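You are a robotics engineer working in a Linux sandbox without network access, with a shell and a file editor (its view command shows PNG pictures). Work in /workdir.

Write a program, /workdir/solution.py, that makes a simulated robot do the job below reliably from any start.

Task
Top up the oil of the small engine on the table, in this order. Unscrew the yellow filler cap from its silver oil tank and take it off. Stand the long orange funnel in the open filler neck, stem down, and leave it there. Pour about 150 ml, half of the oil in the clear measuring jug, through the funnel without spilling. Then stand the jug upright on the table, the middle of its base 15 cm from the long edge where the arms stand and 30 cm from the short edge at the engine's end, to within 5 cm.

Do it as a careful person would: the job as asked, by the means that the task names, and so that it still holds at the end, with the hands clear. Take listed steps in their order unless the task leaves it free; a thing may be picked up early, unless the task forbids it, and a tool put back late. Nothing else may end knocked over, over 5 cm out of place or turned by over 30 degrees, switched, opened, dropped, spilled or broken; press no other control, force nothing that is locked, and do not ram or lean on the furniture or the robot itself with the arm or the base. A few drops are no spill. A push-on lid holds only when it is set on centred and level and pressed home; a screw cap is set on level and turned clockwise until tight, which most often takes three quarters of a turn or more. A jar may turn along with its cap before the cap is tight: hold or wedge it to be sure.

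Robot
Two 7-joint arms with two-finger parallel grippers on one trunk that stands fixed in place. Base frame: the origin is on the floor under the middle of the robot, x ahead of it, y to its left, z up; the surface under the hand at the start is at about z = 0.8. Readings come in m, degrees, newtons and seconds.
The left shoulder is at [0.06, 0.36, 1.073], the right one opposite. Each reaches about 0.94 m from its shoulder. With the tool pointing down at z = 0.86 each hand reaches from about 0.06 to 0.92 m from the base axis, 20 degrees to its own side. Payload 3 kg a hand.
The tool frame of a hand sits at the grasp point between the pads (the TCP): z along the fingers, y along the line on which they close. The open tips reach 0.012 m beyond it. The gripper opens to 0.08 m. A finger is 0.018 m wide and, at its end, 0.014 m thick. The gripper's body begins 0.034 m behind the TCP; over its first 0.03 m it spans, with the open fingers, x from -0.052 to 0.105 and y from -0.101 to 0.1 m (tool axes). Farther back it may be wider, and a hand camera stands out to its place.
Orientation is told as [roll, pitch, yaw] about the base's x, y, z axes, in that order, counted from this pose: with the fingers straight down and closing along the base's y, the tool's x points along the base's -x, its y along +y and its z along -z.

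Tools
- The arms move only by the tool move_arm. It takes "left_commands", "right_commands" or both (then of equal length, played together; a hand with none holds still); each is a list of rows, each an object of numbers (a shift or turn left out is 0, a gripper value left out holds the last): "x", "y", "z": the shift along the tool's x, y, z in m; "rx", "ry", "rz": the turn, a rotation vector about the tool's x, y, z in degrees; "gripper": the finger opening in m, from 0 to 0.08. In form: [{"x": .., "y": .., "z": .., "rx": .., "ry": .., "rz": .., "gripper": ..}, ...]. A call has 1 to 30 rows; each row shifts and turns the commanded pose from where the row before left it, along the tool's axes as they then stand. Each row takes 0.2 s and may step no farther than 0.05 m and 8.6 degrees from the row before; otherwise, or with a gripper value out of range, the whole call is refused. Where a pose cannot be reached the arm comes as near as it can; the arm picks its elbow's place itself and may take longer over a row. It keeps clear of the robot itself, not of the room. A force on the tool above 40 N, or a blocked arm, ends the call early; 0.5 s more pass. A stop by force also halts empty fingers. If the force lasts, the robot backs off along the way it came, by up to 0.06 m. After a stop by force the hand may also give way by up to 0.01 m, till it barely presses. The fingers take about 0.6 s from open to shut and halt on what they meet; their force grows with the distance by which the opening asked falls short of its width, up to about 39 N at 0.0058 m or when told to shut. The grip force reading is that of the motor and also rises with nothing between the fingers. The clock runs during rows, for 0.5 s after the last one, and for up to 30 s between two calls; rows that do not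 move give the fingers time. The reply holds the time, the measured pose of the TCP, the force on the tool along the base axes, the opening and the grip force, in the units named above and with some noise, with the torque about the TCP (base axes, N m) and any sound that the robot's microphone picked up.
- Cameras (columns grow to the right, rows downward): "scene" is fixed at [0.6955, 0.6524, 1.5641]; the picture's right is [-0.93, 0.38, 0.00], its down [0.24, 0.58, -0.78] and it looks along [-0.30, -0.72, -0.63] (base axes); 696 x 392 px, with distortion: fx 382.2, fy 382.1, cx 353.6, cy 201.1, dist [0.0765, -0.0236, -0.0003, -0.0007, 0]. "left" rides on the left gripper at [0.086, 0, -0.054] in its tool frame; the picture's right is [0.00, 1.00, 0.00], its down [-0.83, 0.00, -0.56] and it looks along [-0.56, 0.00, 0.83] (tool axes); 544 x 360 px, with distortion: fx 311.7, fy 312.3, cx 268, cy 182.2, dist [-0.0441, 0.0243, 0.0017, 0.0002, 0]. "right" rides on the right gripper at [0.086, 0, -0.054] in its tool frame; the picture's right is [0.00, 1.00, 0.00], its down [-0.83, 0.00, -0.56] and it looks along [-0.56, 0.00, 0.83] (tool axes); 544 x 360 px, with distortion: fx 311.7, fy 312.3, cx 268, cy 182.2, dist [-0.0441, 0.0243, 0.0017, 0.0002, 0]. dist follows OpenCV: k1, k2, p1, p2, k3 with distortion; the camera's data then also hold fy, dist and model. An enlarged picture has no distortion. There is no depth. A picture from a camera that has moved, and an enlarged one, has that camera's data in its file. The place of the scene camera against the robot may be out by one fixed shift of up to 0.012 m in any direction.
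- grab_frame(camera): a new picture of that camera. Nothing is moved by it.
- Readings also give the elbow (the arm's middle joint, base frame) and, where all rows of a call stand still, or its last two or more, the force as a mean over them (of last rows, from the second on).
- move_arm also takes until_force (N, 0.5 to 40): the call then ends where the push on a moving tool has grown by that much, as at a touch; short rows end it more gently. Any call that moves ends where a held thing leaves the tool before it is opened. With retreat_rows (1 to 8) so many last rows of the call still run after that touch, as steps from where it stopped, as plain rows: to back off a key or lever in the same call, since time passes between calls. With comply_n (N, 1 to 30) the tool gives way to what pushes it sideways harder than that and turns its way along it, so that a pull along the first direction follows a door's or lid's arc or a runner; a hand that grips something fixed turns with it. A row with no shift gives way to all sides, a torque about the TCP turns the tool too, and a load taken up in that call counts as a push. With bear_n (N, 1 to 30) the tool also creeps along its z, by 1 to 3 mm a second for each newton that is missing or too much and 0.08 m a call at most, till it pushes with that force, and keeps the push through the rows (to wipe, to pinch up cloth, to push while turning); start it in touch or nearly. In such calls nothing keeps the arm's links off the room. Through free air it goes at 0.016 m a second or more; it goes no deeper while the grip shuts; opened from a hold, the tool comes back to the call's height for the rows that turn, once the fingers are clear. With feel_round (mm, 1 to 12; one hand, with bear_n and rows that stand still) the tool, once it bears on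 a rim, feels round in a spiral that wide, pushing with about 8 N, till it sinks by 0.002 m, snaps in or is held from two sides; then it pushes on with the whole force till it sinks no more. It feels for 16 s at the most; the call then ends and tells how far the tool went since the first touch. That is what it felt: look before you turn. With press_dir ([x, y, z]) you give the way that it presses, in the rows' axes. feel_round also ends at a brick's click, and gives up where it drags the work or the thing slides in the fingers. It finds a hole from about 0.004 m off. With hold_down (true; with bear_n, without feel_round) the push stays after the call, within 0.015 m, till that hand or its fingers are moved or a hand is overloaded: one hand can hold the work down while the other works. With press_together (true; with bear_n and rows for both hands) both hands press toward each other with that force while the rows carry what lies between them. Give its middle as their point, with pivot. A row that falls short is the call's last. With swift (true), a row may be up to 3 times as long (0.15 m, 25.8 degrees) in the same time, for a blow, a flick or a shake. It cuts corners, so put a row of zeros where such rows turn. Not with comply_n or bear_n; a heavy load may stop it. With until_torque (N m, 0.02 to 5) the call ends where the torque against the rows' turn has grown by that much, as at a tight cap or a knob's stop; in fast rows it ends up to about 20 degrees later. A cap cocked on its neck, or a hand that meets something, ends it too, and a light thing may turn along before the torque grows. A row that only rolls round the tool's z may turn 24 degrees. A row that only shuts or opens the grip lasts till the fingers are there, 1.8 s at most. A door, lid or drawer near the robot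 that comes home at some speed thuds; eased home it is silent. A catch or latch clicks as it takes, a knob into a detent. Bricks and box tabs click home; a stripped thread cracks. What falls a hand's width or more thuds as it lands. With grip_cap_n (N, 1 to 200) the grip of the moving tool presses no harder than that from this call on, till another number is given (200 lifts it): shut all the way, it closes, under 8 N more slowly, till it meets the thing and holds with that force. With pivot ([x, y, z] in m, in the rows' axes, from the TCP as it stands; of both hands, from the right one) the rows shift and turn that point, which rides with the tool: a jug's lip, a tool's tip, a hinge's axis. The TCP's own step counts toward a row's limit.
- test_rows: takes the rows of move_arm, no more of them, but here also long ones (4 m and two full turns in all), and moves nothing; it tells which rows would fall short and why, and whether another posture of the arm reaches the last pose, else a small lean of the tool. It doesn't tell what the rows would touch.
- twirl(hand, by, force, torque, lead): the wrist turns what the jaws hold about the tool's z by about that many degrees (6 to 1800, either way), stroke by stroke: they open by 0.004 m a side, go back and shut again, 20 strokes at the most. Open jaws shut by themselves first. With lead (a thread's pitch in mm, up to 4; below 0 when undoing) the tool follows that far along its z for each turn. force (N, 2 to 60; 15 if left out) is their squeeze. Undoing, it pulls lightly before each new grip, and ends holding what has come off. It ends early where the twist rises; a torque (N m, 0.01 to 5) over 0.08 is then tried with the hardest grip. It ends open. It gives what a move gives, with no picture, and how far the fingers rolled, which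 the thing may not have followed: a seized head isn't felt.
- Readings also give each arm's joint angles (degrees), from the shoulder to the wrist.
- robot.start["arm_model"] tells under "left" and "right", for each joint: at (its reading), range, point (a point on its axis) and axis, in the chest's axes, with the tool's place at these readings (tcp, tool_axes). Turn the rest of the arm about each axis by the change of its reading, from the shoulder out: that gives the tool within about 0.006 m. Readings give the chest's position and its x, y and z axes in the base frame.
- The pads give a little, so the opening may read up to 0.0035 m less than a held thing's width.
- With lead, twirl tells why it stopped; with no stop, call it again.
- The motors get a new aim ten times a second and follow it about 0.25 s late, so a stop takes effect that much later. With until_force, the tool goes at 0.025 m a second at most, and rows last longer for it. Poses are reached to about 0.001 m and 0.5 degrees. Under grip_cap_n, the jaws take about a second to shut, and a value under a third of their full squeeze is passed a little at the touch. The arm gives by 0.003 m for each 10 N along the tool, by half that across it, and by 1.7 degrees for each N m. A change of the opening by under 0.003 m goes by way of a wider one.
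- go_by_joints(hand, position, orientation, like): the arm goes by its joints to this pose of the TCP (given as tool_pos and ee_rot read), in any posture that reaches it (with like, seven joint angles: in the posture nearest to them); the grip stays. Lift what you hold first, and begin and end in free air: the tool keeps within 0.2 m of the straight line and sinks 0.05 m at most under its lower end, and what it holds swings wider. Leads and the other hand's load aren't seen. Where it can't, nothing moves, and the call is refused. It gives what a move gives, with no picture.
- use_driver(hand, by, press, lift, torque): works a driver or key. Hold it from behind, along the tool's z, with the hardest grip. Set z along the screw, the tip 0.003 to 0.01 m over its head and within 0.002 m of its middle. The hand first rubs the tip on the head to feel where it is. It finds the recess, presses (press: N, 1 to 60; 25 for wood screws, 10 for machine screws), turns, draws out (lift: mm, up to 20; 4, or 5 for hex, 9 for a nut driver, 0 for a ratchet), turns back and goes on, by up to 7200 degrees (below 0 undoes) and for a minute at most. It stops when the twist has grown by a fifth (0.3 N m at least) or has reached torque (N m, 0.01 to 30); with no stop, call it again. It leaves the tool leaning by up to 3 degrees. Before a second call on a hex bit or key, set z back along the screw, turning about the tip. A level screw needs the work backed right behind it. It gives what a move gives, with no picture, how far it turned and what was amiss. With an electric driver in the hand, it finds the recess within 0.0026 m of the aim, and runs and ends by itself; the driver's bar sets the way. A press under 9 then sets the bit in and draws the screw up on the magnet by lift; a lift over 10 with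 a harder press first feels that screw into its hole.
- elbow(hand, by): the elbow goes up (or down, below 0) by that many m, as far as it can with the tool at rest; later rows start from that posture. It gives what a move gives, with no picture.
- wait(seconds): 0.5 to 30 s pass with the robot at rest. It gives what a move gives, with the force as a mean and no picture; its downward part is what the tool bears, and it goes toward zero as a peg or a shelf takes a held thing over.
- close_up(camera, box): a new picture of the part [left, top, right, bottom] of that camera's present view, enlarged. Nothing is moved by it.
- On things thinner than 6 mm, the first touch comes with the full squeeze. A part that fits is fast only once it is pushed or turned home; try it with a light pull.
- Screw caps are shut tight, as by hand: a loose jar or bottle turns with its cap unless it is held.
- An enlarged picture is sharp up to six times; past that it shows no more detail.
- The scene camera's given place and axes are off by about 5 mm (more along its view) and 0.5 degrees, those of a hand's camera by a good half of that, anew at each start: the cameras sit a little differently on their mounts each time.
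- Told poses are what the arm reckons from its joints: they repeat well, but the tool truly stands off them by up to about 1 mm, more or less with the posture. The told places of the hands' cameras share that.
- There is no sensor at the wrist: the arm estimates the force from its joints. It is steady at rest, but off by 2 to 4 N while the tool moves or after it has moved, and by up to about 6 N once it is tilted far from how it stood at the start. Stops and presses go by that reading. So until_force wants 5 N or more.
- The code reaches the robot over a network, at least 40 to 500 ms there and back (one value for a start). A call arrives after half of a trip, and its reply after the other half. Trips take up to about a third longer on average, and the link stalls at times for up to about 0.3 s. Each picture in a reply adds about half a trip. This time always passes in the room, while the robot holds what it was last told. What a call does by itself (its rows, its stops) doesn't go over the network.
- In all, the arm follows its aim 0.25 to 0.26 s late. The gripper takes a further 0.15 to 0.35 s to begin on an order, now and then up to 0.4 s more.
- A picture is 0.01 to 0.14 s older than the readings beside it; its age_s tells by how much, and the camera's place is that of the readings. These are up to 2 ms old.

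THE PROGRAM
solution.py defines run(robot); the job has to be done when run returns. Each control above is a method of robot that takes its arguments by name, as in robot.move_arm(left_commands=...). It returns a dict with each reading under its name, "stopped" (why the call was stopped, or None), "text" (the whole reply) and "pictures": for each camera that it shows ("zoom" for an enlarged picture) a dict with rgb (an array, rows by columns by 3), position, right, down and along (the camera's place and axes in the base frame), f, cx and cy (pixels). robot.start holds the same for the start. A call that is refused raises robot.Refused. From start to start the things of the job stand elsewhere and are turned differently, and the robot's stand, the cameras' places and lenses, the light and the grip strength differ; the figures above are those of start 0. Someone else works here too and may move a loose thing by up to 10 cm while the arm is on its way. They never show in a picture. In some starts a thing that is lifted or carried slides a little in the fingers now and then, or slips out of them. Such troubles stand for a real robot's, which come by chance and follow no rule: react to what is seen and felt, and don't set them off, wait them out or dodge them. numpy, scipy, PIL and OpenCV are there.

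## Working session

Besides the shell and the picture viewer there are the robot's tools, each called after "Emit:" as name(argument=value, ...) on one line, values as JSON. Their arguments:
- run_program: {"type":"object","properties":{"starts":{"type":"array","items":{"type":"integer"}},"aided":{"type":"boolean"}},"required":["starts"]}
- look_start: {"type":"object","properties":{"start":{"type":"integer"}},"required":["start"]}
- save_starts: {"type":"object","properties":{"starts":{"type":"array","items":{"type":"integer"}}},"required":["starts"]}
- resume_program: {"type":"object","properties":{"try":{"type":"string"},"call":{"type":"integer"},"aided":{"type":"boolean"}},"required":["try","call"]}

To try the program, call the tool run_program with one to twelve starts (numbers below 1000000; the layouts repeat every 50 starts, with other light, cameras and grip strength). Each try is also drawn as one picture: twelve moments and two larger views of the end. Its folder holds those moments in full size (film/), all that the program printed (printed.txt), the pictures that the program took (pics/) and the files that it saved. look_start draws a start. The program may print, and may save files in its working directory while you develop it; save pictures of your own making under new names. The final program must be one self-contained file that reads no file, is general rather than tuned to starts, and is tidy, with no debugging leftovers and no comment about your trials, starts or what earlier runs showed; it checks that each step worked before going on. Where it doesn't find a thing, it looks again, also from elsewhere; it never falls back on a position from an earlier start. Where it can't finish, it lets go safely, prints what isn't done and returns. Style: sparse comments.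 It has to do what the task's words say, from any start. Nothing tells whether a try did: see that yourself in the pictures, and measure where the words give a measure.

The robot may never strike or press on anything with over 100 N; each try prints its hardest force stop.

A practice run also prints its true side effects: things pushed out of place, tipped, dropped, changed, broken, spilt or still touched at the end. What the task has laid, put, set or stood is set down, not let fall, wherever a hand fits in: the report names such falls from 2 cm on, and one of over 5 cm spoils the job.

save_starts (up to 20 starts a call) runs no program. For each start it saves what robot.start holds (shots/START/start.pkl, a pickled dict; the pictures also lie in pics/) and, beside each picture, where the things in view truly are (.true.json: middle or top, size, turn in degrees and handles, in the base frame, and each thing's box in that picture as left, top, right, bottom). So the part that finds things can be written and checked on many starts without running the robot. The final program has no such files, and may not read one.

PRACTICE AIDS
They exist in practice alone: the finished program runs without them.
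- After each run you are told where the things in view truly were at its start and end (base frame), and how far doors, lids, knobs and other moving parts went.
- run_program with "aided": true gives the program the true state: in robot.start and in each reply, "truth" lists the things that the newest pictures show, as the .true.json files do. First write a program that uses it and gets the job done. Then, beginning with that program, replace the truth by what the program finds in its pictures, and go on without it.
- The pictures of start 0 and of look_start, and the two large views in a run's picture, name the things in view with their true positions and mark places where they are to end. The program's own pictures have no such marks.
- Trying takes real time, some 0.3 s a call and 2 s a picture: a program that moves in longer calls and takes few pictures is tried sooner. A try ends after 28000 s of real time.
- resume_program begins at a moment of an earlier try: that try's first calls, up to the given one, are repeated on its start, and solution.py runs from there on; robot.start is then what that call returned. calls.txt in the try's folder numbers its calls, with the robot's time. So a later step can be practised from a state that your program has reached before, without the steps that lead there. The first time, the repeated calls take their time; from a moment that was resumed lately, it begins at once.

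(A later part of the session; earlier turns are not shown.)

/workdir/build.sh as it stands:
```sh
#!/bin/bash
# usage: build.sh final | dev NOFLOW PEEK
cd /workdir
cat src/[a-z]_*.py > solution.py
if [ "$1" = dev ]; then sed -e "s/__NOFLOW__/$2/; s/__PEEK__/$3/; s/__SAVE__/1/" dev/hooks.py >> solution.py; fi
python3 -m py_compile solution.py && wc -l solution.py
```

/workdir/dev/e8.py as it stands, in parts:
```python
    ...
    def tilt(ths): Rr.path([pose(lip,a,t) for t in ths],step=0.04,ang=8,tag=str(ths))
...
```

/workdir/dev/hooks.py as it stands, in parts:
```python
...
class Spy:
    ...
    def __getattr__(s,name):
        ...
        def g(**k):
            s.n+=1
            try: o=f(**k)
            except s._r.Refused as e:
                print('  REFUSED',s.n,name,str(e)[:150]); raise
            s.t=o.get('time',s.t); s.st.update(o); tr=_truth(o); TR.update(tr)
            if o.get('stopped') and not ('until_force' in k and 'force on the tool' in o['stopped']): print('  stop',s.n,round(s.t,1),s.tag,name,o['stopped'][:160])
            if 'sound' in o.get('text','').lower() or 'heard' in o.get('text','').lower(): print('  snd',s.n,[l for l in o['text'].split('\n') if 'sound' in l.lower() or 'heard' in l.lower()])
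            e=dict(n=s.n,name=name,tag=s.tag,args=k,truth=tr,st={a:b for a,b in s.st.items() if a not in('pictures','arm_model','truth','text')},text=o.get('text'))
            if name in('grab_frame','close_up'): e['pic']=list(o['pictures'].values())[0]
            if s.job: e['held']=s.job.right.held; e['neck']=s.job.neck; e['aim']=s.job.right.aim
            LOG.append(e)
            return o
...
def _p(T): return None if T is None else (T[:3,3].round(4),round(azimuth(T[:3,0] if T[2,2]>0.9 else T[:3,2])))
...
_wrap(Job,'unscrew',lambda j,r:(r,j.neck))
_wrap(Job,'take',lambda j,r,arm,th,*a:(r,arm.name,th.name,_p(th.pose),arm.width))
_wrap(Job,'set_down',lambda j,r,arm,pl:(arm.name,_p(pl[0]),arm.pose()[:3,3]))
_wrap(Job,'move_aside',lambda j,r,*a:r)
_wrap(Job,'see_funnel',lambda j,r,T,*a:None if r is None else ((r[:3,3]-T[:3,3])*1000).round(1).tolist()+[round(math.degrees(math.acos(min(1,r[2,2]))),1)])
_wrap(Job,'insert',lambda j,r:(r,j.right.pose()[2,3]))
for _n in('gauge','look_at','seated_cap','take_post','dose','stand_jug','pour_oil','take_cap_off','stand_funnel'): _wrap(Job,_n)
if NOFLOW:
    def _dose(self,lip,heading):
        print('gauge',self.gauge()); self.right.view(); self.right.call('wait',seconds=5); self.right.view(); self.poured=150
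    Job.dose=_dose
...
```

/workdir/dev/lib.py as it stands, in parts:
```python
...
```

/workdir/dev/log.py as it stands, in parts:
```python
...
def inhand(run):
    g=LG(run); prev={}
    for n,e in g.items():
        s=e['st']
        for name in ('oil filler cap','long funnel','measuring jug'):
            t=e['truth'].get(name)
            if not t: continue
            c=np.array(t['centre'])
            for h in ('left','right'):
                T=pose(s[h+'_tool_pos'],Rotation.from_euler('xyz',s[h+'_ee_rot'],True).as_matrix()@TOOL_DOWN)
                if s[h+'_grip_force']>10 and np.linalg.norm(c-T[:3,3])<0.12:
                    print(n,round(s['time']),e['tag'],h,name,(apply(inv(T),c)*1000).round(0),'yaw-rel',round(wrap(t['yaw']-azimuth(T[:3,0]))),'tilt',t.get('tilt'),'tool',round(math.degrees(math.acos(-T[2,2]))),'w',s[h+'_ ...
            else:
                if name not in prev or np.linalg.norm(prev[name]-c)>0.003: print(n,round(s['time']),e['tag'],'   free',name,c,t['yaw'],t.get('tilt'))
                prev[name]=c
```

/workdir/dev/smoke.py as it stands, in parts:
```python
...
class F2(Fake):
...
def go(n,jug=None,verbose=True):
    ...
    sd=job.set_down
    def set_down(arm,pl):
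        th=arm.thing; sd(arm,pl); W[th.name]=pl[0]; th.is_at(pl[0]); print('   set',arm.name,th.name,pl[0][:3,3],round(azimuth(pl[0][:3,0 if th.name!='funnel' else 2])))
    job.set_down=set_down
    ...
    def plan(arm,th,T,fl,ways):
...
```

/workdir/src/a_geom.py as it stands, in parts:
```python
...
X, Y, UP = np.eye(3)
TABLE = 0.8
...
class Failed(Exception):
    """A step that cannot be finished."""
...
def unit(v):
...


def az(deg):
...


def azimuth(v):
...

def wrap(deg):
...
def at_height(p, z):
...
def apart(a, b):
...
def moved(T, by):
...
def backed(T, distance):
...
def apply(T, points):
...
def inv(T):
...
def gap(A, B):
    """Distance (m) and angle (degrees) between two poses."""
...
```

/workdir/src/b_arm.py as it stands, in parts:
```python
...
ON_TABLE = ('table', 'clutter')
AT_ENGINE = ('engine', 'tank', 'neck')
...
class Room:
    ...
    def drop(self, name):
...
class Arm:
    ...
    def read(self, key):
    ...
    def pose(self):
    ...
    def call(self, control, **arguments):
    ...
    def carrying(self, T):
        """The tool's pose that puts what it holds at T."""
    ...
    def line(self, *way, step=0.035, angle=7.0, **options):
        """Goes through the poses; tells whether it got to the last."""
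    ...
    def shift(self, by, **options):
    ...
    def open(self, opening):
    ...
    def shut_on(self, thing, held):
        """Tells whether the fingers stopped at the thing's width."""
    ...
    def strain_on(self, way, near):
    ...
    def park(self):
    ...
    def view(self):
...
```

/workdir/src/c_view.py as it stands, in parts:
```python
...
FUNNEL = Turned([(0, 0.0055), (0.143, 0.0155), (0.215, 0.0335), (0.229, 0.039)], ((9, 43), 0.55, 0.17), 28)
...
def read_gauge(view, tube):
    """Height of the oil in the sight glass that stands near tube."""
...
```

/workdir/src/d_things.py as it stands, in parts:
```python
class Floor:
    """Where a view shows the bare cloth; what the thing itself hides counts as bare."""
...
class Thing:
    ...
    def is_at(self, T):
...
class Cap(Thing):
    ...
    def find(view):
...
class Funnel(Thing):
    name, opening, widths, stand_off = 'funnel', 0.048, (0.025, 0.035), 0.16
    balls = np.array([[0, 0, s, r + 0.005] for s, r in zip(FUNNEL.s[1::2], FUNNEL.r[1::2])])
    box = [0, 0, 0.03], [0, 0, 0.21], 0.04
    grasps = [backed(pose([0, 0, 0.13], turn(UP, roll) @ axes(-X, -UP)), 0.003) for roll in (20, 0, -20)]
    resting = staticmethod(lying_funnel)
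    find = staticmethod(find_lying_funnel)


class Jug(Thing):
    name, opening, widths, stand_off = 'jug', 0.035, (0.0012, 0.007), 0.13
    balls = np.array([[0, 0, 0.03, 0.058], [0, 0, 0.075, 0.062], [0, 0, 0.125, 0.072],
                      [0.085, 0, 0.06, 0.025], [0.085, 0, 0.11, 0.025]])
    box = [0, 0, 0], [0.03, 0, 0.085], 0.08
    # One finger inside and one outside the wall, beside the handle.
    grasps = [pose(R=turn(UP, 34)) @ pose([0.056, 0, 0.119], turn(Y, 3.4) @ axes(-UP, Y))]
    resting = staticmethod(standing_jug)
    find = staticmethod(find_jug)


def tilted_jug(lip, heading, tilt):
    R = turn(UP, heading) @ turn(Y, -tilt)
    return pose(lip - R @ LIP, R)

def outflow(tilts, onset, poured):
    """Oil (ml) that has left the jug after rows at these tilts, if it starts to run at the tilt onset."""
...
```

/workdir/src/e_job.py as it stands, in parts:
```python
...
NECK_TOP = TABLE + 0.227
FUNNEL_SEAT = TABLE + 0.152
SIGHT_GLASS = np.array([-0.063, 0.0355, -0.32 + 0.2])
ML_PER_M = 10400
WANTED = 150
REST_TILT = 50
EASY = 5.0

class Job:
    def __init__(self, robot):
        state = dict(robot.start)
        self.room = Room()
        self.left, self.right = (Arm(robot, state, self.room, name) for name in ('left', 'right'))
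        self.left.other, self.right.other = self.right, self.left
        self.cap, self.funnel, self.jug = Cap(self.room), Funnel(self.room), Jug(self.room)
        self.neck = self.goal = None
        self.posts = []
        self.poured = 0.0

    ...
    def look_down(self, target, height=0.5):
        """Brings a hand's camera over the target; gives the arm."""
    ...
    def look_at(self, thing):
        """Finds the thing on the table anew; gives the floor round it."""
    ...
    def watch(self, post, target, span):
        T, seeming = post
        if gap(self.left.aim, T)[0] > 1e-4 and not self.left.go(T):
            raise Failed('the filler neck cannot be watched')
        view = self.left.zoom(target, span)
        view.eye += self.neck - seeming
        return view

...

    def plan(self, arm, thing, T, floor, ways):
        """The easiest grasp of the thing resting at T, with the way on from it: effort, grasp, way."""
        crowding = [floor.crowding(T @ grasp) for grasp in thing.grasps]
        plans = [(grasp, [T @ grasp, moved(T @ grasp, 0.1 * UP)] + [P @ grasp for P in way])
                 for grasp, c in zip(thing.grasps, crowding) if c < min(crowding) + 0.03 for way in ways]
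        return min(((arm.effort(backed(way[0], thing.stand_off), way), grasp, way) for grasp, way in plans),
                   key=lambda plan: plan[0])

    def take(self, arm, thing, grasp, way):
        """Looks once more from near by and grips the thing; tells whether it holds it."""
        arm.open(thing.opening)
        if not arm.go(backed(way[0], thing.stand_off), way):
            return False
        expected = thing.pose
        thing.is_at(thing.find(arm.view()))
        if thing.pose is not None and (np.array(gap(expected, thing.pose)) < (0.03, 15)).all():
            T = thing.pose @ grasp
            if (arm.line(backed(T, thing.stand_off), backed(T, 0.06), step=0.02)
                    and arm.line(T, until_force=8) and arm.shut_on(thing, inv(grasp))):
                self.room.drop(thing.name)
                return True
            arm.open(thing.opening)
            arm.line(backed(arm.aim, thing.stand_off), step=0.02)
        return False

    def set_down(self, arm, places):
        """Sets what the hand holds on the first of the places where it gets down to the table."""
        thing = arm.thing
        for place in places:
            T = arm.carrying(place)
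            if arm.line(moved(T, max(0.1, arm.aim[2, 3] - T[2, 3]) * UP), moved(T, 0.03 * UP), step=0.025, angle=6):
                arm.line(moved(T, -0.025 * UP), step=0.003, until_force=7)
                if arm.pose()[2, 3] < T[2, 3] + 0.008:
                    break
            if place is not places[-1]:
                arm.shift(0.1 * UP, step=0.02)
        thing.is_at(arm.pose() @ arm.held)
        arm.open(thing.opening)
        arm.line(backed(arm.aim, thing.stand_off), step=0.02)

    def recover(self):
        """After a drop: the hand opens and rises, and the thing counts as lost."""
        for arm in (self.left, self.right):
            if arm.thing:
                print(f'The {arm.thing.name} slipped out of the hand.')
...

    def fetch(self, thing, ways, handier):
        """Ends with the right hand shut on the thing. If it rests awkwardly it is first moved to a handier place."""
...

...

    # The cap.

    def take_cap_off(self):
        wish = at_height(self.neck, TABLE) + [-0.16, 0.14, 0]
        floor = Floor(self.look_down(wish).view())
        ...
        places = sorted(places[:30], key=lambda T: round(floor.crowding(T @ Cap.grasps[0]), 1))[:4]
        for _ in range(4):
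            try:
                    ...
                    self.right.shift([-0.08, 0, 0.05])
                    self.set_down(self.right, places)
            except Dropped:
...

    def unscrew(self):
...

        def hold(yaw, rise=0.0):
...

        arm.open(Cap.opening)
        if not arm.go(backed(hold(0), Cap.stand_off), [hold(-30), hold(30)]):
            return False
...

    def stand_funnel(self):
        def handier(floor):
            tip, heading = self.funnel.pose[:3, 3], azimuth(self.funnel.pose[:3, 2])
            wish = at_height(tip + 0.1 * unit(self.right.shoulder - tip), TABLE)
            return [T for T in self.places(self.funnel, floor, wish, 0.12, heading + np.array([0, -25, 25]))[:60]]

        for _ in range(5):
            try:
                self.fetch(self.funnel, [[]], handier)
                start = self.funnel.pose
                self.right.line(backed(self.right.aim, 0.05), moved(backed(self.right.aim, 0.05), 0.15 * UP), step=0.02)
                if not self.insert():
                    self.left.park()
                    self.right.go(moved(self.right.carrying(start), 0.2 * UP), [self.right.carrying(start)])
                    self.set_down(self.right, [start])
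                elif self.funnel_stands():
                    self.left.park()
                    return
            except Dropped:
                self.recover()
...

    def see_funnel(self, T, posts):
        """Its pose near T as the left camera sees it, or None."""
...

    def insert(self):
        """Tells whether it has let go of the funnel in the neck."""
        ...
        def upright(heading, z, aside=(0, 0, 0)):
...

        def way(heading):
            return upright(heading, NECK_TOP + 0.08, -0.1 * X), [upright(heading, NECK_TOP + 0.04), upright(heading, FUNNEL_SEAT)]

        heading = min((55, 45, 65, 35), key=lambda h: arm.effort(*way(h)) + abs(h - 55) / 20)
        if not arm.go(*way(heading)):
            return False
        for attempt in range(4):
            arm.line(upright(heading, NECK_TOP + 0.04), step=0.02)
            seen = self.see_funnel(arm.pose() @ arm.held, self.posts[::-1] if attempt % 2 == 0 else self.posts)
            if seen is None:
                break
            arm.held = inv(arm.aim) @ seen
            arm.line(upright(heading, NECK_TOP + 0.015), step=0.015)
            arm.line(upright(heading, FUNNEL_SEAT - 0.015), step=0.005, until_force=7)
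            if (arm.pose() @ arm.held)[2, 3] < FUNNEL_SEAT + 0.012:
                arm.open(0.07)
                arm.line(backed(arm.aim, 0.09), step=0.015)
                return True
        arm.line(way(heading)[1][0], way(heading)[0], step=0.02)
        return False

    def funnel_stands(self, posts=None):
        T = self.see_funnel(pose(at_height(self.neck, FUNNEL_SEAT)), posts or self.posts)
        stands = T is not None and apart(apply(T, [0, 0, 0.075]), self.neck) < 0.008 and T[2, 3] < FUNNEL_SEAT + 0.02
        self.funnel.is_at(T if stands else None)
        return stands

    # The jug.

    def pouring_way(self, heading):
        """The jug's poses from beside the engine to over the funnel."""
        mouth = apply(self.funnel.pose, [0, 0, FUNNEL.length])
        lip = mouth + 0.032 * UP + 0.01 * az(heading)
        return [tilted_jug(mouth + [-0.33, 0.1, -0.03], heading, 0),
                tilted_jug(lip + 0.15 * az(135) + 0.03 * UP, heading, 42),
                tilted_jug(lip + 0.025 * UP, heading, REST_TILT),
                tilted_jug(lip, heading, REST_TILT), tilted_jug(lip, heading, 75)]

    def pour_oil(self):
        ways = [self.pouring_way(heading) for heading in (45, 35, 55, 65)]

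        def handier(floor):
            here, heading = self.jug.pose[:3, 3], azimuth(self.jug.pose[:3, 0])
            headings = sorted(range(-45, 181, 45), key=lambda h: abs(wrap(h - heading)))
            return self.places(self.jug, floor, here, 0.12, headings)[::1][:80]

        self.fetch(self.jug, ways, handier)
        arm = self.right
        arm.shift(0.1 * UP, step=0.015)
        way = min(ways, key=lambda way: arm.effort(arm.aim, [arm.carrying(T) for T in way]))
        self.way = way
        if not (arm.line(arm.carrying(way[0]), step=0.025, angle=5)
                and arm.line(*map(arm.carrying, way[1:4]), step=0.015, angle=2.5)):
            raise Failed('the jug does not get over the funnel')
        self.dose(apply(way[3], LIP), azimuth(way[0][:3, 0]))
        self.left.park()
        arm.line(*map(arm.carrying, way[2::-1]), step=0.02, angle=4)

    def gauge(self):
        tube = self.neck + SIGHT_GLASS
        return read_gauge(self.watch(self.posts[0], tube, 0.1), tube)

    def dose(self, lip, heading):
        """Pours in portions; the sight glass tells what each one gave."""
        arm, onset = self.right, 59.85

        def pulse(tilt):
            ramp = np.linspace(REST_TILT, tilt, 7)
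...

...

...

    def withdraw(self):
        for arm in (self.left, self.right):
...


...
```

```bash
cd /workdir && python3 - <<'E'
s=open('src/e_job.py').read()
def rep(a,b,new):
    global s
    i=s.index(a); j=s.index(b,i); s=s[:i]+new+s[j:]
s=s.replace("SIGHT_GLASS = np.array([-0.063, 0.0355, -0.32 + 0.2])","SIGHT_GLASS = np.array([-0.063, 0.0355, -0.12])").replace("REST_TILT = 50\n","ONSET = 59.85\n")
s=s.replace("not self.left.go(T):","not self.left.go([T]):")
rep("    def plan(self","    def recover(self",'''    def plan(self, arm, thing, T, floor, ways):
        """The easiest grasp of the thing resting at T, with one of the ways on from it: effort, grasp, tool's way."""
        crowding = [floor.crowding(T @ grasp) for grasp in thing.grasps]
        plans = [(grasp, [backed(T @ grasp, thing.stand_off)] + [P @ grasp for P in (T, moved(T, 0.1 * UP), *way)])
                 for grasp, c in zip(thing.grasps, crowding) if c < min(crowding) + 0.03 for way in ways]
        return min(((arm.effort(way, (*ON_TABLE, thing.name)), grasp, way) for grasp, way in plans),
                   key=lambda plan: plan[0])

    def take(self, arm, thing, grasp, way):
        """Looks once more from near by and grips the thing; tells whether it holds it."""
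        arm.open(thing.opening)
        if not arm.go(way, (*ON_TABLE, thing.name)):
            return False
        expected = thing.pose
        thing.is_at(thing.find(arm.view()))
        if thing.pose is not None and (np.array(gap(expected, thing.pose)) < (0.03, 15)).all():
            T = thing.pose @ grasp
            if (arm.line(backed(T, thing.stand_off), backed(T, 0.06), step=0.02)
                    and arm.line(T, until_force=8) and arm.shut_on(thing, inv(grasp))):
                self.room.drop(thing.name)
                return True
            arm.open(thing.opening)
            arm.line(backed(arm.aim, thing.stand_off), step=0.02)
        return False

    def set_down(self, arm, places, floor):
        """Sets what the hand holds on one of the places; the earlier ones are preferred."""
        thing = arm.thing

        def way(place):
            T = arm.carrying(place)
            return [moved(T, max(0.1, arm.aim[2, 3] - T[2, 3]) * UP), moved(T, 0.03 * UP), T]

        costs = [min(50, arm.strain_on(way(T), ON_TABLE)) + 10 * floor.crowding(arm.carrying(T)) + i / 20
                 for i, T in enumerate(places)]
        for tries, i in enumerate(np.argsort(costs)[:4]):
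            if tries:
                arm.shift(0.1 * UP, step=0.02)
            over, above, T = way(places[i])
            if arm.line(over, above, step=0.025, angle=6):
                arm.line(moved(T, -0.025 * UP), step=0.003, until_force=7)
                if arm.pose()[2, 3] < T[2, 3] + 0.008:
                    break
        thing.is_at(arm.pose() @ arm.held)
        arm.open(thing.opening)
        arm.line(backed(arm.aim, thing.stand_off), step=0.02)

''')
rep("    def fetch(self","    # The cap.",'''    def fetch(self, thing, ways):
        """Lifts the thing with the right hand; gives the floor round it. One that rests awkwardly is first moved."""
        for _ in range(8):
            floor = self.look_at(thing)
            self.left.park()
            effort, grasp, way = self.plan(self.right, thing, thing.pose, floor, ways)
            if effort > EASY and self.move_aside(thing, floor, ways):
                continue
            self.left.park()
            if effort < math.inf and self.take(self.right, thing, grasp, way):
                self.right.shift(0.1 * UP, step=0.015)
                return floor
        raise Failed(f'the {thing.name} cannot be picked up')

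    def move_aside(self, thing, floor, ways):
        """Has either hand move the thing to where the right one can use it; tells whether it tried."""
        self.right.park()
        start = thing.pose
        places = self.places(thing, floor, *thing.handier(self.right.shoulder))
        good = (T for T in places[:40] if self.plan(self.right, thing, T, floor, ways[:2])[0] < EASY - 1)
        options = [(*self.plan(arm, thing, start, floor, [[moved(T, 0.1 * UP), T]]), arm, T)
                   for T in itertools.islice(good, 8) for arm in (self.right, self.left)]
        costs = [effort + i / 10 + 10 * floor.crowding(way[-1]) for i, (effort, _, way, _, _) in enumerate(options)]
        if min(costs, default=math.inf) == math.inf:
            return False
        _, grasp, way, arm, T = options[np.argmin(costs)]
        if self.take(arm, thing, grasp, way):
            arm.shift(0.1 * UP, step=0.015)
            self.set_down(arm, [T] * 40 + [start], floor)
        return True

''')
s=s.replace("self.set_down(arm, [T] * 40 + [start], floor)","self.set_down(arm, [T], floor)")
rep("        wish = at_height(self.neck, TABLE) + [-0.16","        for _ in range(4):",'''        wish = at_height(self.neck, TABLE) + [-0.14, 0.16, 0]
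        floor = Floor(self.look_down(wish).view())
        places = [T for T in self.places(self.cap, floor, wish, 0.12, (0, 45, -45)) if apart(T[:3, 3], self.goal) > 0.17][:90]
''')
s=s.replace("self.set_down(self.right, places)","self.set_down(self.right, places, floor)")
s=s.replace("arm.go(backed(hold(0), Cap.stand_off), [hold(-30), hold(30)])","arm.go([backed(hold(0), Cap.stand_off), hold(-30), hold(30)], AT_ENGINE)")
rep("    def stand_funnel(self","    def see_funnel(",'''    def stand_funnel(self):
        arm = self.right
        for _ in range(5):
            try:
                floor = self.fetch(self.funnel, [[]])
                arm.shift(0.1 * UP)
                if not self.insert():
                    self.left.park()
                    T = arm.carrying(self.funnel.pose)
                    arm.go([moved(T, 0.2 * UP), T], ON_TABLE)
                    self.set_down(arm, [self.funnel.pose], floor)
                elif self.funnel_stands(self.posts):
                    self.left.park()
                    return
            except Dropped:
                self.recover()
        raise Failed('the funnel does not stand in the neck')

''')
rep("        def way(heading):\n            return upright","    # The jug.",'''        def way(heading):
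            return [upright(heading, NECK_TOP + 0.08, -0.1 * X), upright(heading, NECK_TOP + 0.04),
                    upright(heading, FUNNEL_SEAT)]

        heading = min((55, 45, 65, 35), key=lambda h: arm.effort(way(h), AT_ENGINE) + abs(h - 55) / 20)
        if not arm.go(way(heading), AT_ENGINE):
            return False
        for attempt in range(4):
            arm.line(upright(heading, NECK_TOP + 0.04), step=0.02)
            seen = self.see_funnel(arm.pose() @ arm.held, self.posts if attempt % 2 else self.posts[::-1])
            if seen is None:
                break
            arm.held = inv(arm.aim) @ seen
            arm.line(upright(heading, NECK_TOP + 0.015), step=0.015)
            arm.line(upright(heading, FUNNEL_SEAT - 0.015), step=0.005, until_force=7)
            if (arm.pose() @ arm.held)[2, 3] < FUNNEL_SEAT + 0.012:
                arm.open(0.07)
                clear = backed(arm.aim, 0.09)
                arm.line(clear, step=0.015)
                arm.line(moved(clear, [-0.08, 0, 0.13]))
                return True
        arm.line(*way(heading)[1::-1], step=0.02)
        return False

    def funnel_stands(self, posts):
        T = self.see_funnel(pose(at_height(self.neck, FUNNEL_SEAT)), posts)
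        stands = T is not None and apart(apply(T, [0, 0, 0.075]), self.neck) < 0.008 and T[2, 3] < FUNNEL_SEAT + 0.02
        self.funnel.is_at(T if stands else None)
        return stands

''')
rep("    # The jug.","    def withdraw(",'''    # The jug.

    def pouring(self, heading, tilt, aside=(0, 0, 0)):
        """The jug's pose with its lip over the funnel; the less it tilts, the higher it has to be."""
        z = FUNNEL_SEAT + FUNNEL.length + 0.034 + 0.0022 * max(0, 60 - tilt)
        return tilted_jug(at_height(self.neck, z) + 0.01 * az(heading) + aside, heading, tilt)

    def pouring_way(self, heading, rest):
        """From upright beside the engine to its rest over the funnel, and on to the steepest tilt."""
        return [tilted_jug(self.neck + [-0.33, 0.1, 0.14], heading, 0), self.pouring(heading, rest - 6, 0.15 * az(135)),
                self.pouring(heading, rest), self.pouring(heading, 76)]

    def pour_oil(self):
        arm, near = self.right, (*ON_TABLE, 'jug')
        self.goal_floor = Floor(self.look_down(self.goal).view(), self.jug)
        styles = [(heading, rest) for rest in (48, 54) for heading in (45, 55, 35)]
        styles = [style for style in styles
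                  if arm.effort([T @ Jug.grasps[0] for T in self.pouring_way(*style)], near) < EASY][:3]
        if not styles:
            raise Failed('the jug cannot be brought over the funnel')
        self.fetch(self.jug, [self.pouring_way(*style) for style in styles])
        heading, rest = min(styles, key=lambda style: arm.strain_on(map(arm.carrying, self.pouring_way(*style)), near))
        way = self.pouring_way(heading, rest)
        if not (arm.line(arm.carrying(way[0]), step=0.025, angle=5)
                and arm.line(*map(arm.carrying, way[1:3]), step=0.015, angle=2.5)):
            raise Failed('the jug does not get over the funnel')
        self.dose(heading, rest)
        self.left.park()
        arm.line(*map(arm.carrying, way[1::-1]), step=0.02, angle=4)

    def gauge(self):
        tube = self.neck + SIGHT_GLASS
        return read_gauge(self.watch(self.posts[0], tube, 0.1), tube)

    def dose(self, heading, rest):
        """Pours in portions; the sight glass tells what each one gave."""
        arm, onset = self.right, ONSET

        def pulse(tilt):
            ramp = np.linspace(rest, tilt, 8)
            return np.r_[ramp[1:], np.full(14, tilt), ramp[-2::-1]]

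        empty = self.gauge()
        for share in (0.65, 1, 1, 1):
            if self.poured > WANTED - 8:
                break
            if not self.funnel_stands(self.posts[:1]):
                raise Failed('the funnel has left the neck')
            lean = at_height(apply(self.funnel.pose, [0, 0, FUNNEL.length]) - self.neck, 0)
            tilts = pulse(min(np.arange(55, 80, 0.1), key=lambda t: abs(outflow(pulse(t), onset, self.poured) - share * WANTED)))
            arm.line(*(arm.carrying(self.pouring(heading, t, lean * min(1, (t - rest) / (60 - rest)))) for t in tilts))
            arm.call('wait', seconds=1.5)
            level = self.gauge()
            if level is not None and empty is not None:
                onset = min(onset + np.arange(-6, 6, 0.1),
                            key=lambda o: abs(outflow(tilts, o, self.poured) - (level - empty) * ML_PER_M))
            self.poured = outflow(tilts, onset, self.poured)
            print('pulse', max(tilts), empty, level, onset, self.poured)

    def stand_jug(self):
        places = self.places(self.jug, self.goal_floor, self.goal, 0.024, (45, 25, 65, 0, 90, -25, 115, -50))[:48]
        for _ in range(4):
            try:
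                if not self.right.thing:
                    self.fetch(self.jug, [[moved(T, 0.1 * UP), T] for T in places[:8]])
                self.set_down(self.right, places, self.goal_floor)
            except Dropped:
                self.recover()
            self.look_at(self.jug)
            if apart(self.jug.pose[:3, 3], self.goal) < 0.034:
                return
        raise Failed('the jug does not stand on its place')

''')
s=s.replace("self.neck = self.goal = None","self.neck = self.goal = self.goal_floor = None")
open('src/e_job.py','w').write(s)

s=open('src/d_things.py').read()
s=s.replace('''    find = staticmethod(find_lying_funnel)
''','''    find = staticmethod(find_lying_funnel)

    def handier(self, shoulder):
        """Round which point, how far from it and with which headings to seek a handier place."""
        tip = self.pose[:3, 3]
        return tip + 0.1 * unit(at_height(shoulder - tip, 0)), 0.12, azimuth(self.pose[:3, 2]) + np.array([0, -25, 25])
''')
s=s.replace('''    find = staticmethod(find_jug)
''','''    find = staticmethod(find_jug)

    def handier(self, shoulder):
        middle, heading = self.pose[:3, 3], azimuth(self.pose[:3, 0])
        return middle, 0.12, sorted(range(-45, 181, 45), key=lambda h: abs(wrap(h - heading)))
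''')
open('src/d_things.py','w').write(s)
h=open('dev/hooks.py').read()
h=h.replace("lambda j,r,arm,pl:(arm.name,_p(pl[0]),arm.pose()[:3,3])","lambda j,r,arm,pl,fl:(arm.name,_p(pl[0]),arm.pose()[:3,3])").replace("def _dose(self,lip,heading):\n        print('gauge',self.gauge());","def _dose(self,heading,rest):\n        print('gauge',heading,rest,self.gauge(),self.funnel_stands(self.posts[:1]));")
h=h.replace("not ('until_force' in k and 'force on the tool' in o['stopped'])","not ('until_force' in k and 'force on the tool chan' in o['stopped'])")
open('dev/hooks.py','w').write(h)
m=open('dev/smoke.py').read()
m=m.replace("def set_down(arm,pl):","def set_down(arm,pl,fl):").replace("sd(arm,pl); W[th.name]=pl[0]; th.is_at(pl[0]); print('   set',arm.name,th.name,pl[0][:3,3],round(azimuth(pl[0][:3,0 if th.name!='funnel' else 2])))","sd(arm,pl,fl); W[th.name]=P=min(pl,key=lambda T:gap(T,th.pose)[0]+gap(T,th.pose)[1]/500); th.is_at(P); print('   set',arm.name,th.name,P[:3,3],round(azimuth(P[:3,0 if th.name!='funnel' else 2])))")
open('dev/smoke.py','w').write(m)
l=open('dev/log.py').read()
l=l.replace("print(n,round(s['time']),e['tag'],h,name,(apply(inv(T),c)*1000).round(0),","""loc=apply(inv(T),c)*1000
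                    if (h,name) in prev and (np.abs(prev[h,name]-loc).max()<2.5 or e['tag']=='unscrew'): break
                    prev[h,name]=loc; print(n,round(s['time']),e['tag'],h,name,loc.round(0),""").replace("if name not in prev or np.linalg.norm(prev[name]-c)>0.003:","if name in prev and np.linalg.norm(prev[name]-c)>0.003:")
open('dev/log.py','w').write(l)
E
python3 dev/smoke.py 0 1 3 12 2>&1 | grep -v pulse
```

```text
   set right cap [ 0.53 -0.04  0.8 ] 0
   plan funnel [0.479  0.18   0.8055] -152 0.3
   plan jug [0.3402 0.0979 0.8   ] 122 1.9
   set right jug [ 0.325 -0.15   0.8  ] 25
0 [ 0.7   -0.17   1.012] moves 26 5.2
   set right cap [ 0.59 -0.13  0.8 ] -45
   plan funnel [0.479  0.03   0.8055] -152 0.4
   plan jug [ 0.3847 -0.2217  0.8   ] -100 inf
   set left jug [ 0.3847 -0.2217  0.8   ] -45
   plan jug [ 0.3847 -0.2217  0.8   ] -45 1.7
   set right jug [ 0.325 -0.3    0.8  ] 0
1 [ 0.7   -0.32   1.012] moves 33 9.7
   set right cap [0.69 0.05 0.8 ] -45
   plan funnel [0.579  0.18   0.8055] -152 inf
   set left funnel [0.5097 0.1079 0.8055] 28
   plan funnel [0.5097 0.1079 0.8055] -152 1.1
   plan jug [ 0.4977 -0.0209  0.8   ] 145 0.8
   set right jug [ 0.425 -0.15   0.8  ] 45
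3 [ 0.8   -0.17   1.012] moves 30 8.5
   set right cap [0.59 0.12 0.8 ] -45
   plan funnel [0.479  0.28   0.8055] -152 inf
   set left funnel [0.4242 0.1963 0.8055] 28
   plan funnel [0.4242 0.1963 0.8055] -152 0.3
   plan jug [0.318 0.059 0.8  ] -15 3.6
   set right jug [ 0.325 -0.05   0.8  ] 45
12 [ 0.7   -0.07   1.012] moves 31 8.6
```

```bash
cd /workdir && sed -i "s/^_wrap(Job,'survey'.*/_wrap(Job,'survey')/; s/^_wrap(Job,'unscrew'.*/_wrap(Job,'unscrew',lambda j,r:r)/; s/^_wrap(Job,'set_down'.*/_wrap(Job,'set_down')/; s/^_wrap(Job,'move_aside'.*/_wrap(Job,'move_aside')/; s/(r,arm.name,th.name,_p(th.pose),arm.width)/(r,arm.name,th.name,arm.width)/; s/(r,j.right.pose()\[2,3\])/r/" dev/hooks.py && ./build.sh dev 1 1
```

```text
1285 solution.py
```

Emit:
run_program(starts=[53,62,51,4,5,8], aided=true)

```text
start 53: the program ran to its end; ended at 258 s after 151 calls; force stops 0; side effects: none; picture: runs/013_start53/film.png
truly, at the start (base frame, m): engine oil sump middle [0.76, -0.17, 0.94], turned -90.0 degrees; long funnel middle [0.684, 0.243, 0.824], turned 118.0 degrees; oil filler neck top [0.8, -0.17, 0.947], turned -90.0 degrees; measuring jug middle [0.485, -0.012, 0.872], turned 145.0 degrees; table front strip top [0.405, 0.35, 0.8], turned -90.0 degrees; air filter latch middle [0.888, -0.378, 1.131], turned to 0.0 degrees (shut 0.0, open 90.0); throttle lever middle [0.898, -0.247, 1.127], turned to -0.0 degrees (shut 0.0, open 40.0); air filter lid middle [0.931, -0.338, 1.118], turned to -0.0 degrees (shut 0.0, open 105.0); oil filler cap middle [0.8, -0.17, 1.021], turned -90.0 degrees; sooty spark plug middle [0.899, -0.17, 1.15], turned -90.0 degrees; release button middle [0.753, -0.405, 0.928], slid to -0.0 (shut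 0.0, open 0.004); choke lever middle [0.898, -0.265, 1.047], turned to -0.0 degrees (shut 0.0, open 40.0)
truly, at the end (base frame, m): engine oil sump middle [0.76, -0.17, 0.94], turned -90.0 degrees; long funnel middle [0.798, -0.164, 1.074], turned 116.0 degrees; oil filler neck top [0.8, -0.17, 0.947], turned -90.0 degrees; measuring jug middle [0.442, -0.13, 0.872], turned 45.0 degrees; table front strip top [0.405, 0.35, 0.8], turned -90.0 degrees
truly, parts that move: air filter latch turns from 0 (shut) to 90 (open) degrees: 0 at the start, 0 to 0 on the way, 0 at the end; throttle lever turns from 0 (shut) to 40 (open) degrees: -0 at the start, -0 to -0 on the way, -0 at the end; air filter lid turns from 0 (shut) to 105 (open) degrees: -0 at the start, -0 to -0 on the way, -0 at the end; release button slides from 0 (shut) to 4 (open) mm: -0 at the start, -0 to -0 on the way, -0 at the end; choke lever turns from 0 (shut) to 40 (open) degrees: -0 at the start, -0 to -0 on the way, -0 at the end; oil drain valve turns from 0 (shut) to 90 (open) degrees: 0 at the start, 0 to 0 on the way, 0 at the end; flywheel turns from 0 (shut) to 360 (open) degrees: 0 at the start, 0 to 0 on the way, 0 at the end; battery master switch turns from 0 (shut) to 90 (open) degrees: 0 at the start, 0 to 0 on the way, 0 at the end
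19-58 t=90 unscrew True
71-77 t=128 take (True, 'left', 'funnel', 0.0292)
87-93 t=156 take (True, 'right', 'funnel', 0.0289)
100-105 t=173 see_funnel [-4.5, 4.5, 2.8, 2.3]
97-111 t=184 insert True
111-114 t=187 see_funnel [0.1, -2.1, -2.4, 0.8]
120-126 t=208 take (True, 'right', 'jug', 0.003)
136-137 t=227 see_funnel [9.8, -8.7, -1.0, 2.2]
gauge 55 54 0.8920000000000006 False
end 151 257.6

start 62: the program ran to its end; ended at 302 s after 165 calls; force stops 0; side effects: none; picture: runs/013_start62/film.png
truly, at the start (base frame, m): engine oil sump middle [0.66, -0.07, 0.94], turned -90.0 degrees; long funnel middle [0.584, 0.343, 0.824], turned 118.0 degrees; oil filler neck top [0.7, -0.07, 0.947], turned -90.0 degrees; measuring jug middle [0.333, 0.055, 0.872], turned -15.0 degrees; table front strip top [0.305, 0.45, 0.8], turned -90.0 degrees; air filter latch middle [0.788, -0.278, 1.131], turned to 0.0 degrees (shut 0.0, open 90.0); throttle lever middle [0.798, -0.147, 1.127], turned to -0.0 degrees (shut 0.0, open 40.0); air filter lid middle [0.831, -0.238, 1.118], turned to -0.0 degrees (shut 0.0, open 105.0); sooty spark plug middle [0.799, -0.07, 1.15], turned -90.0 degrees; choke lever middle [0.798, -0.165, 1.047], turned to -0.0 degrees (shut 0.0, open 40.0); oil filler cap middle [0.7, -0.07, 1.021], turned -90.0 degrees; release button middle [0.653, -0.305, 0.928], slid to -0.0 (shut 0.0, open 0.004); used oil filter middle [0.705, -0.175, 0.896], turned -90.0 degrees; oil drain valve middle [0.608, -0.116, 0.894], turned to 0.0 degrees (shut 0.0, open 90.0); battery master switch middle [0.649, -0.251, 0.865], turned to 0.0 degrees (shut 0.0, open 90.0); crank button middle [0.653, -0.31, 0.864], slid to -0.0 (shut 0.0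, open 0.004)
truly, at the end (base frame, m): engine oil sump middle [0.66, -0.07, 0.94], turned -90.0 degrees; long funnel middle [0.695, -0.066, 1.074], turned 139.0 degrees; oil filler neck top [0.7, -0.07, 0.947], turned -90.0 degrees; measuring jug middle [0.333, 0.055, 0.872], turned -15.0 degrees; table front strip top [0.305, 0.45, 0.8], turned -90.0 degrees
truly, parts that move: air filter latch turns from 0 (shut) to 90 (open) degrees: 0 at the start, 0 to 0 on the way, 0 at the end; throttle lever turns from 0 (shut) to 40 (open) degrees: -0 at the start, -0 to -0 on the way, -0 at the end; air filter lid turns from 0 (shut) to 105 (open) degrees: -0 at the start, -0 to -0 on the way, -0 at the end; choke lever turns from 0 (shut) to 40 (open) degrees: -0 at the start, -0 to -0 on the way, -0 at the end; release button slides from 0 (shut) to 4 (open) mm: -0 at the start, -0 to -0 on the way, -0 at the end; oil drain valve turns from 0 (shut) to 90 (open) degrees: 0 at the start, 0 to 0 on the way, 0 at the end; battery master switch turns from 0 (shut) to 90 (open) degrees: 0 at the start, 0 to 0 on the way, 0 at the end; crank button slides from 0 (shut) to 4 (open) mm: -0 at the start, -0 to -0 on the way, -0 at the end
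19-64 t=111 unscrew True
77-83 t=151 take (True, 'left', 'funnel', 0.0299)
93-99 t=179 take (True, 'right', 'funnel', 0.0283)
106-110 t=197 see_funnel [-5.7, 3.4, 5.7, 1.1]
103-116 t=209 insert True
116-119 t=213 see_funnel [2.4, -2.7, -2.4, 1.5]
124-127 t=229 take (False, 'right', 'jug', 0.0283)
129-132 t=238 take (False, 'right', 'jug', 0.0283)
134-137 t=248 take (False, 'right', 'jug', 0.0283)
139-142 t=257 take (False, 'right', 'jug', 0.0283)
144-147 t=267 take (False, 'right', 'jug', 0.0283)
149-152 t=276 take (False, 'right', 'jug', 0.0283)
156-159 t=288 take (False, 'right', 'jug', 0.0283)
161-164 t=297 take (False, 'right', 'jug', 0.0283)
Not done (the jug cannot be picked up): pouring the oil, standing the jug on its place.
end 165 301.7

start 51: the program ran to its end; ended at 268 s after 153 calls; force stops 0; side effects: none; picture: runs/013_start51/film.png
truly, at the start (base frame, m): engine oil sump middle [0.66, -0.32, 0.94], turned -90.0 degrees; long funnel middle [0.584, 0.093, 0.824], turned 118.0 degrees; oil filler neck top [0.7, -0.32, 0.947], turned -90.0 degrees; measuring jug middle [0.382, -0.237, 0.872], turned -100.0 degrees; table front strip top [0.305, 0.2, 0.8], turned -90.0 degrees; oil filler cap middle [0.7, -0.32, 1.021], turned -90.0 degrees
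truly, at the end (base frame, m): engine oil sump middle [0.66, -0.32, 0.94], turned -90.0 degrees; long funnel middle [0.698, -0.314, 1.074], turned 120.0 degrees; oil filler neck top [0.7, -0.32, 0.947], turned -90.0 degrees; measuring jug middle [0.348, -0.295, 0.872], turned -25.0 degrees; table front strip top [0.305, 0.2, 0.8], turned -90.0 degrees
truly, parts that move: throttle lever turns from 0 (shut) to 40 (open) degrees: -0 at the start, -0 to -0 on the way, -0 at the end; choke lever turns from 0 (shut) to 40 (open) degrees: -0 at the start, -0 to -0 on the way, -0 at the end; air filter latch turns from 0 (shut) to 90 (open) degrees: 0 at the start, 0 to 0 on the way, 0 at the end; air filter lid turns from 0 (shut) to 105 (open) degrees: -0 at the start, -0 to -0 on the way, -0 at the end; oil drain valve turns from 0 (shut) to 90 (open) degrees: 0 at the start, 0 to 0 on the way, 0 at the end; flywheel turns from 0 (shut) to 360 (open) degrees: 0 at the start, 0 to 0 on the way, 0 at the end; release button slides from 0 (shut) to 4 (open) mm: -0 at the start, -0 to -0 on the way, -0 at the end; battery master switch turns from 0 (shut) to 90 (open) degrees: 0 at the start, 0 to 0 on the way, 0 at the end
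20-59 t=95 unscrew True
71-77 t=127 take (True, 'right', 'funnel', 0.0294)
84-88 t=143 see_funnel [-1.0, 3.4, 5.8, 0.8]
81-94 t=155 insert True
94-97 t=159 see_funnel [-1.2, -4.2, -1.9, 2.2]
104-111 t=188 take (True, 'left', 'jug', 0.0027)
122-128 t=218 take (True, 'right', 'jug', 0.0027)
137-138 t=235 see_funnel [9.6, -10.7, -0.3, 3.1]
gauge 35 48 0.8920000000000006 False
end 153 267.8

start 4: the program ran to its end; ended at 239 s after 141 calls; force stops 1, the hardest at 40 N; side effects: none; picture: runs/013_start4/film.png
truly, at the start (base frame, m): engine oil sump middle [0.66, -0.17, 0.94], turned -90.0 degrees; long funnel middle [0.584, 0.243, 0.824], turned 118.0 degrees; oil filler neck top [0.7, -0.17, 0.947], turned -90.0 degrees; measuring jug middle [0.291, 0.218, 0.872], turned -145.0 degrees; throttle lever middle [0.798, -0.247, 1.127], turned to -0.0 degrees (shut 0.0, open 40.0); air filter latch middle [0.787, -0.378, 1.131], turned to 0.0 degrees (shut 0.0, open 90.0); sooty spark plug middle [0.799, -0.17, 1.15], turned -90.0 degrees; oil filler cap middle [0.7, -0.17, 1.021], turned -90.0 degrees; air filter lid middle [0.831, -0.338, 1.118], turned to -0.0 degrees (shut 0.0, open 105.0); choke lever middle [0.798, -0.266, 1.047], turned to -0.0 degrees (shut 0.0, open 40.0); release button middle [0.652, -0.405, 0.928], slid to -0.0 (shut 0.0, open 0.004); oil drain valve middle [0.608, -0.216, 0.894], turned to 0.0 degrees (shut 0.0, open 90.0); used oil filter middle [0.705, -0.275, 0.896], turned -90.0 degrees; battery master switch middle [0.649, -0.351, 0.865], turned to 0.0 degrees (shut 0.0, open 90.0); crank button middle [0.653, -0.41, 0.864], slid to -0.0 (shut 0.0, open 0.004)
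truly, at the end (base frame, m): engine oil sump middle [0.66, -0.17, 0.94], turned -90.0 degrees; long funnel middle [0.697, -0.165, 1.075], turned 124.0 degrees; oil filler neck top [0.7, -0.17, 0.947], turned -90.0 degrees; measuring jug middle [0.34, -0.129, 0.872], turned 45.0 degrees
truly, parts that move: throttle lever turns from 0 (shut) to 40 (open) degrees: -0 at the start, -0 to -0 on the way, -0 at the end; air filter latch turns from 0 (shut) to 90 (open) degrees: 0 at the start, 0 to 0 on the way, 0 at the end; air filter lid turns from 0 (shut) to 105 (open) degrees: -0 at the start, -0 to -0 on the way, -0 at the end; choke lever turns from 0 (shut) to 40 (open) degrees: -0 at the start, -0 to -0 on the way, -0 at the end; release button slides from 0 (shut) to 4 (open) mm: -0 at the start, -0 to -0 on the way, -0 at the end; oil drain valve turns from 0 (shut) to 90 (open) degrees: 0 at the start, 0 to 0 on the way, 0 at the end; battery master switch turns from 0 (shut) to 90 (open) degrees: 0 at the start, 0 to 0 on the way, 0 at the end; crank button slides from 0 (shut) to 4 (open) mm: -0 at the start, -0 to -0 on the way, -0 at the end
19-64 t=103 unscrew True
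  stop 69 113.2 set_down move_arm stopped in row 12 (right hand): the force on the tool passed its limit at 40 N (the readings are from after the stop); the commanded pose is now the measured on
76-82 t=133 take (True, 'right', 'funnel', 0.0288)
89-93 t=148 see_funnel [-6.7, 6.2, 3.3, 1.8]
86-99 t=160 insert True
99-102 t=162 see_funnel [0.9, -1.0, -3.6, 0.7]
107-114 t=184 take (True, 'right', 'jug', 0.0029)
125-126 t=206 see_funnel [9.2, -6.8, -2.9, 1.0]
gauge 45 48 0.8930000000000007 False
end 141 239.0

start 5: the program ran to its end; ended at 221 s after 133 calls; force stops 0; side effects: none; picture: runs/013_start5/film.png
truly, at the start (base frame, m): engine oil sump middle [0.66, -0.32, 0.94], turned -90.0 degrees; long funnel middle [0.584, 0.093, 0.824], turned 118.0 degrees; oil filler neck top [0.7, -0.32, 0.947], turned -90.0 degrees; measuring jug middle [0.401, -0.218, 0.872], turned -139.0 degrees; table front strip top [0.305, 0.2, 0.8], turned -90.0 degrees; air filter latch middle [0.788, -0.528, 1.131], turned to 0.0 degrees (shut 0.0, open 90.0); throttle lever middle [0.798, -0.397, 1.127], turned to -0.0 degrees (shut 0.0, open 40.0); sooty spark plug middle [0.799, -0.32, 1.15], turned -90.0 degrees; oil filler cap middle [0.7, -0.32, 1.021], turned -90.0 degrees
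truly, at the end (base frame, m): engine oil sump middle [0.66, -0.32, 0.94], turned -90.0 degrees; long funnel middle [0.698, -0.315, 1.074], turned 116.0 degrees; oil filler neck top [0.7, -0.32, 0.947], turned -90.0 degrees; measuring jug middle [0.339, -0.286, 0.872], turned 45.0 degrees; table front strip top [0.305, 0.2, 0.8], turned -90.0 degrees
truly, parts that move: air filter latch turns from 0 (shut) to 90 (open) degrees: 0 at the start, 0 to 0 on the way, 0 at the end; throttle lever turns from 0 (shut) to 40 (open) degrees: -0 at the start, -0 to -0 on the way, -0 at the end; choke lever turns from 0 (shut) to 40 (open) degrees: -0 at the start, -0 to -0 on the way, -0 at the end; air filter lid turns from 0 (shut) to 105 (open) degrees: -0 at the start, -0 to -0 on the way, -0 at the end; oil drain valve turns from 0 (shut) to 90 (open) degrees: 0 at the start, 0 to 0 on the way, 0 at the end; flywheel turns from 0 (shut) to 360 (open) degrees: 0 at the start, 0 to 0 on the way, 0 at the end; release button slides from 0 (shut) to 4 (open) mm: -0 at the start, -0 to -0 on the way, -0 at the end; battery master switch turns from 0 (shut) to 90 (open) degrees: 0 at the start, 0 to 0 on the way, 0 at the end
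20-59 t=91 unscrew True
  stop 62 96.0 set_down move_arm stopped in row 7 (right hand): the held thing left the tool; the commanded pose is now the measured one
  snd 62 ['heard: thud, thud, thud']
The cap slipped out of the hand.
68-74 t=114 take (True, 'right', 'funnel', 0.0298)
81-85 t=129 see_funnel [0.9, -0.3, 0.6, 0.2]
78-91 t=141 insert True
91-94 t=145 see_funnel [0.4, -1.7, -1.6, 0.5]
100-106 t=166 take (True, 'right', 'jug', 0.0029)
117-118 t=189 see_funnel [3.9, -3.9, -2.3, 0.5]
gauge 45 48 0.8905000000000005 True
end 133 221.2

start 8: the program ran to its end; ended at 223 s after 135 calls; force stops 0; side effects: none; picture: runs/013_start8/film.png
truly, at the start (base frame, m): engine oil sump middle [0.71, -0.22, 0.94], turned -90.0 degrees; long funnel middle [0.634, 0.193, 0.824], turned 118.0 degrees; oil filler neck top [0.75, -0.22, 0.947], turned -90.0 degrees; measuring jug middle [0.359, -0.013, 0.872], turned -129.0 degrees; table front strip top [0.355, 0.3, 0.8], turned -90.0 degrees; air filter latch middle [0.838, -0.428, 1.131], turned to 0.0 degrees (shut 0.0, open 90.0); throttle lever middle [0.848, -0.297, 1.127], turned to -0.0 degrees (shut 0.0, open 40.0); sooty spark plug middle [0.849, -0.22, 1.15], turned -90.0 degrees; air filter lid middle [0.881, -0.388, 1.118], turned to -0.0 degrees (shut 0.0, open 105.0); oil filler cap middle [0.75, -0.22, 1.021], turned -90.0 degrees; choke lever middle [0.848, -0.315, 1.047], turned to -0.0 degrees (shut 0.0, open 40.0); short tape strip middle [0.587, 0.29, 0.868], turned -93.0 degrees
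truly, at the end (base frame, m): engine oil sump middle [0.71, -0.22, 0.94], turned -90.0 degrees; long funnel middle [0.747, -0.215, 1.074], turned 124.0 degrees; oil filler neck top [0.75, -0.22, 0.947], turned -90.0 degrees; measuring jug middle [0.394, -0.181, 0.872], turned 45.0 degrees; table front strip top [0.355, 0.3, 0.8], turned -90.0 degrees
truly, parts that move: air filter latch turns from 0 (shut) to 90 (open) degrees: 0 at the start, 0 to 0 on the way, 0 at the end; throttle lever turns from 0 (shut) to 40 (open) degrees: -0 at the start, -0 to -0 on the way, -0 at the end; air filter lid turns from 0 (shut) to 105 (open) degrees: -0 at the start, -0 to -0 on the way, -0 at the end; choke lever turns from 0 (shut) to 40 (open) degrees: -0 at the start, -0 to -0 on the way, -0 at the end; oil drain valve turns from 0 (shut) to 90 (open) degrees: 0 at the start, 0 to 0 on the way, 0 at the end; flywheel turns from 0 (shut) to 360 (open) degrees: 0 at the start, 0 to 0 on the way, 0 at the end; battery master switch turns from 0 (shut) to 90 (open) degrees: 0 at the start, 0 to 0 on the way, 0 at the end; release button slides from 0 (shut) to 4 (open) mm: -0 at the start, -0 to -0 on the way, -0 at the end
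20-59 t=89 unscrew True
71-77 t=119 take (True, 'right', 'funnel', 0.0291)
84-88 t=134 see_funnel [-4.0, 2.6, 4.7, 1.4]
81-94 t=146 insert True
94-97 t=149 see_funnel [0.7, -1.8, -3.1, 0.8]
103-109 t=172 take (True, 'right', 'jug', 0.0027)
120-121 t=194 see_funnel [7.4, -6.4, -2.6, 0.8]
gauge 55 48 0.8930000000000007 False
end 135 222.8
```

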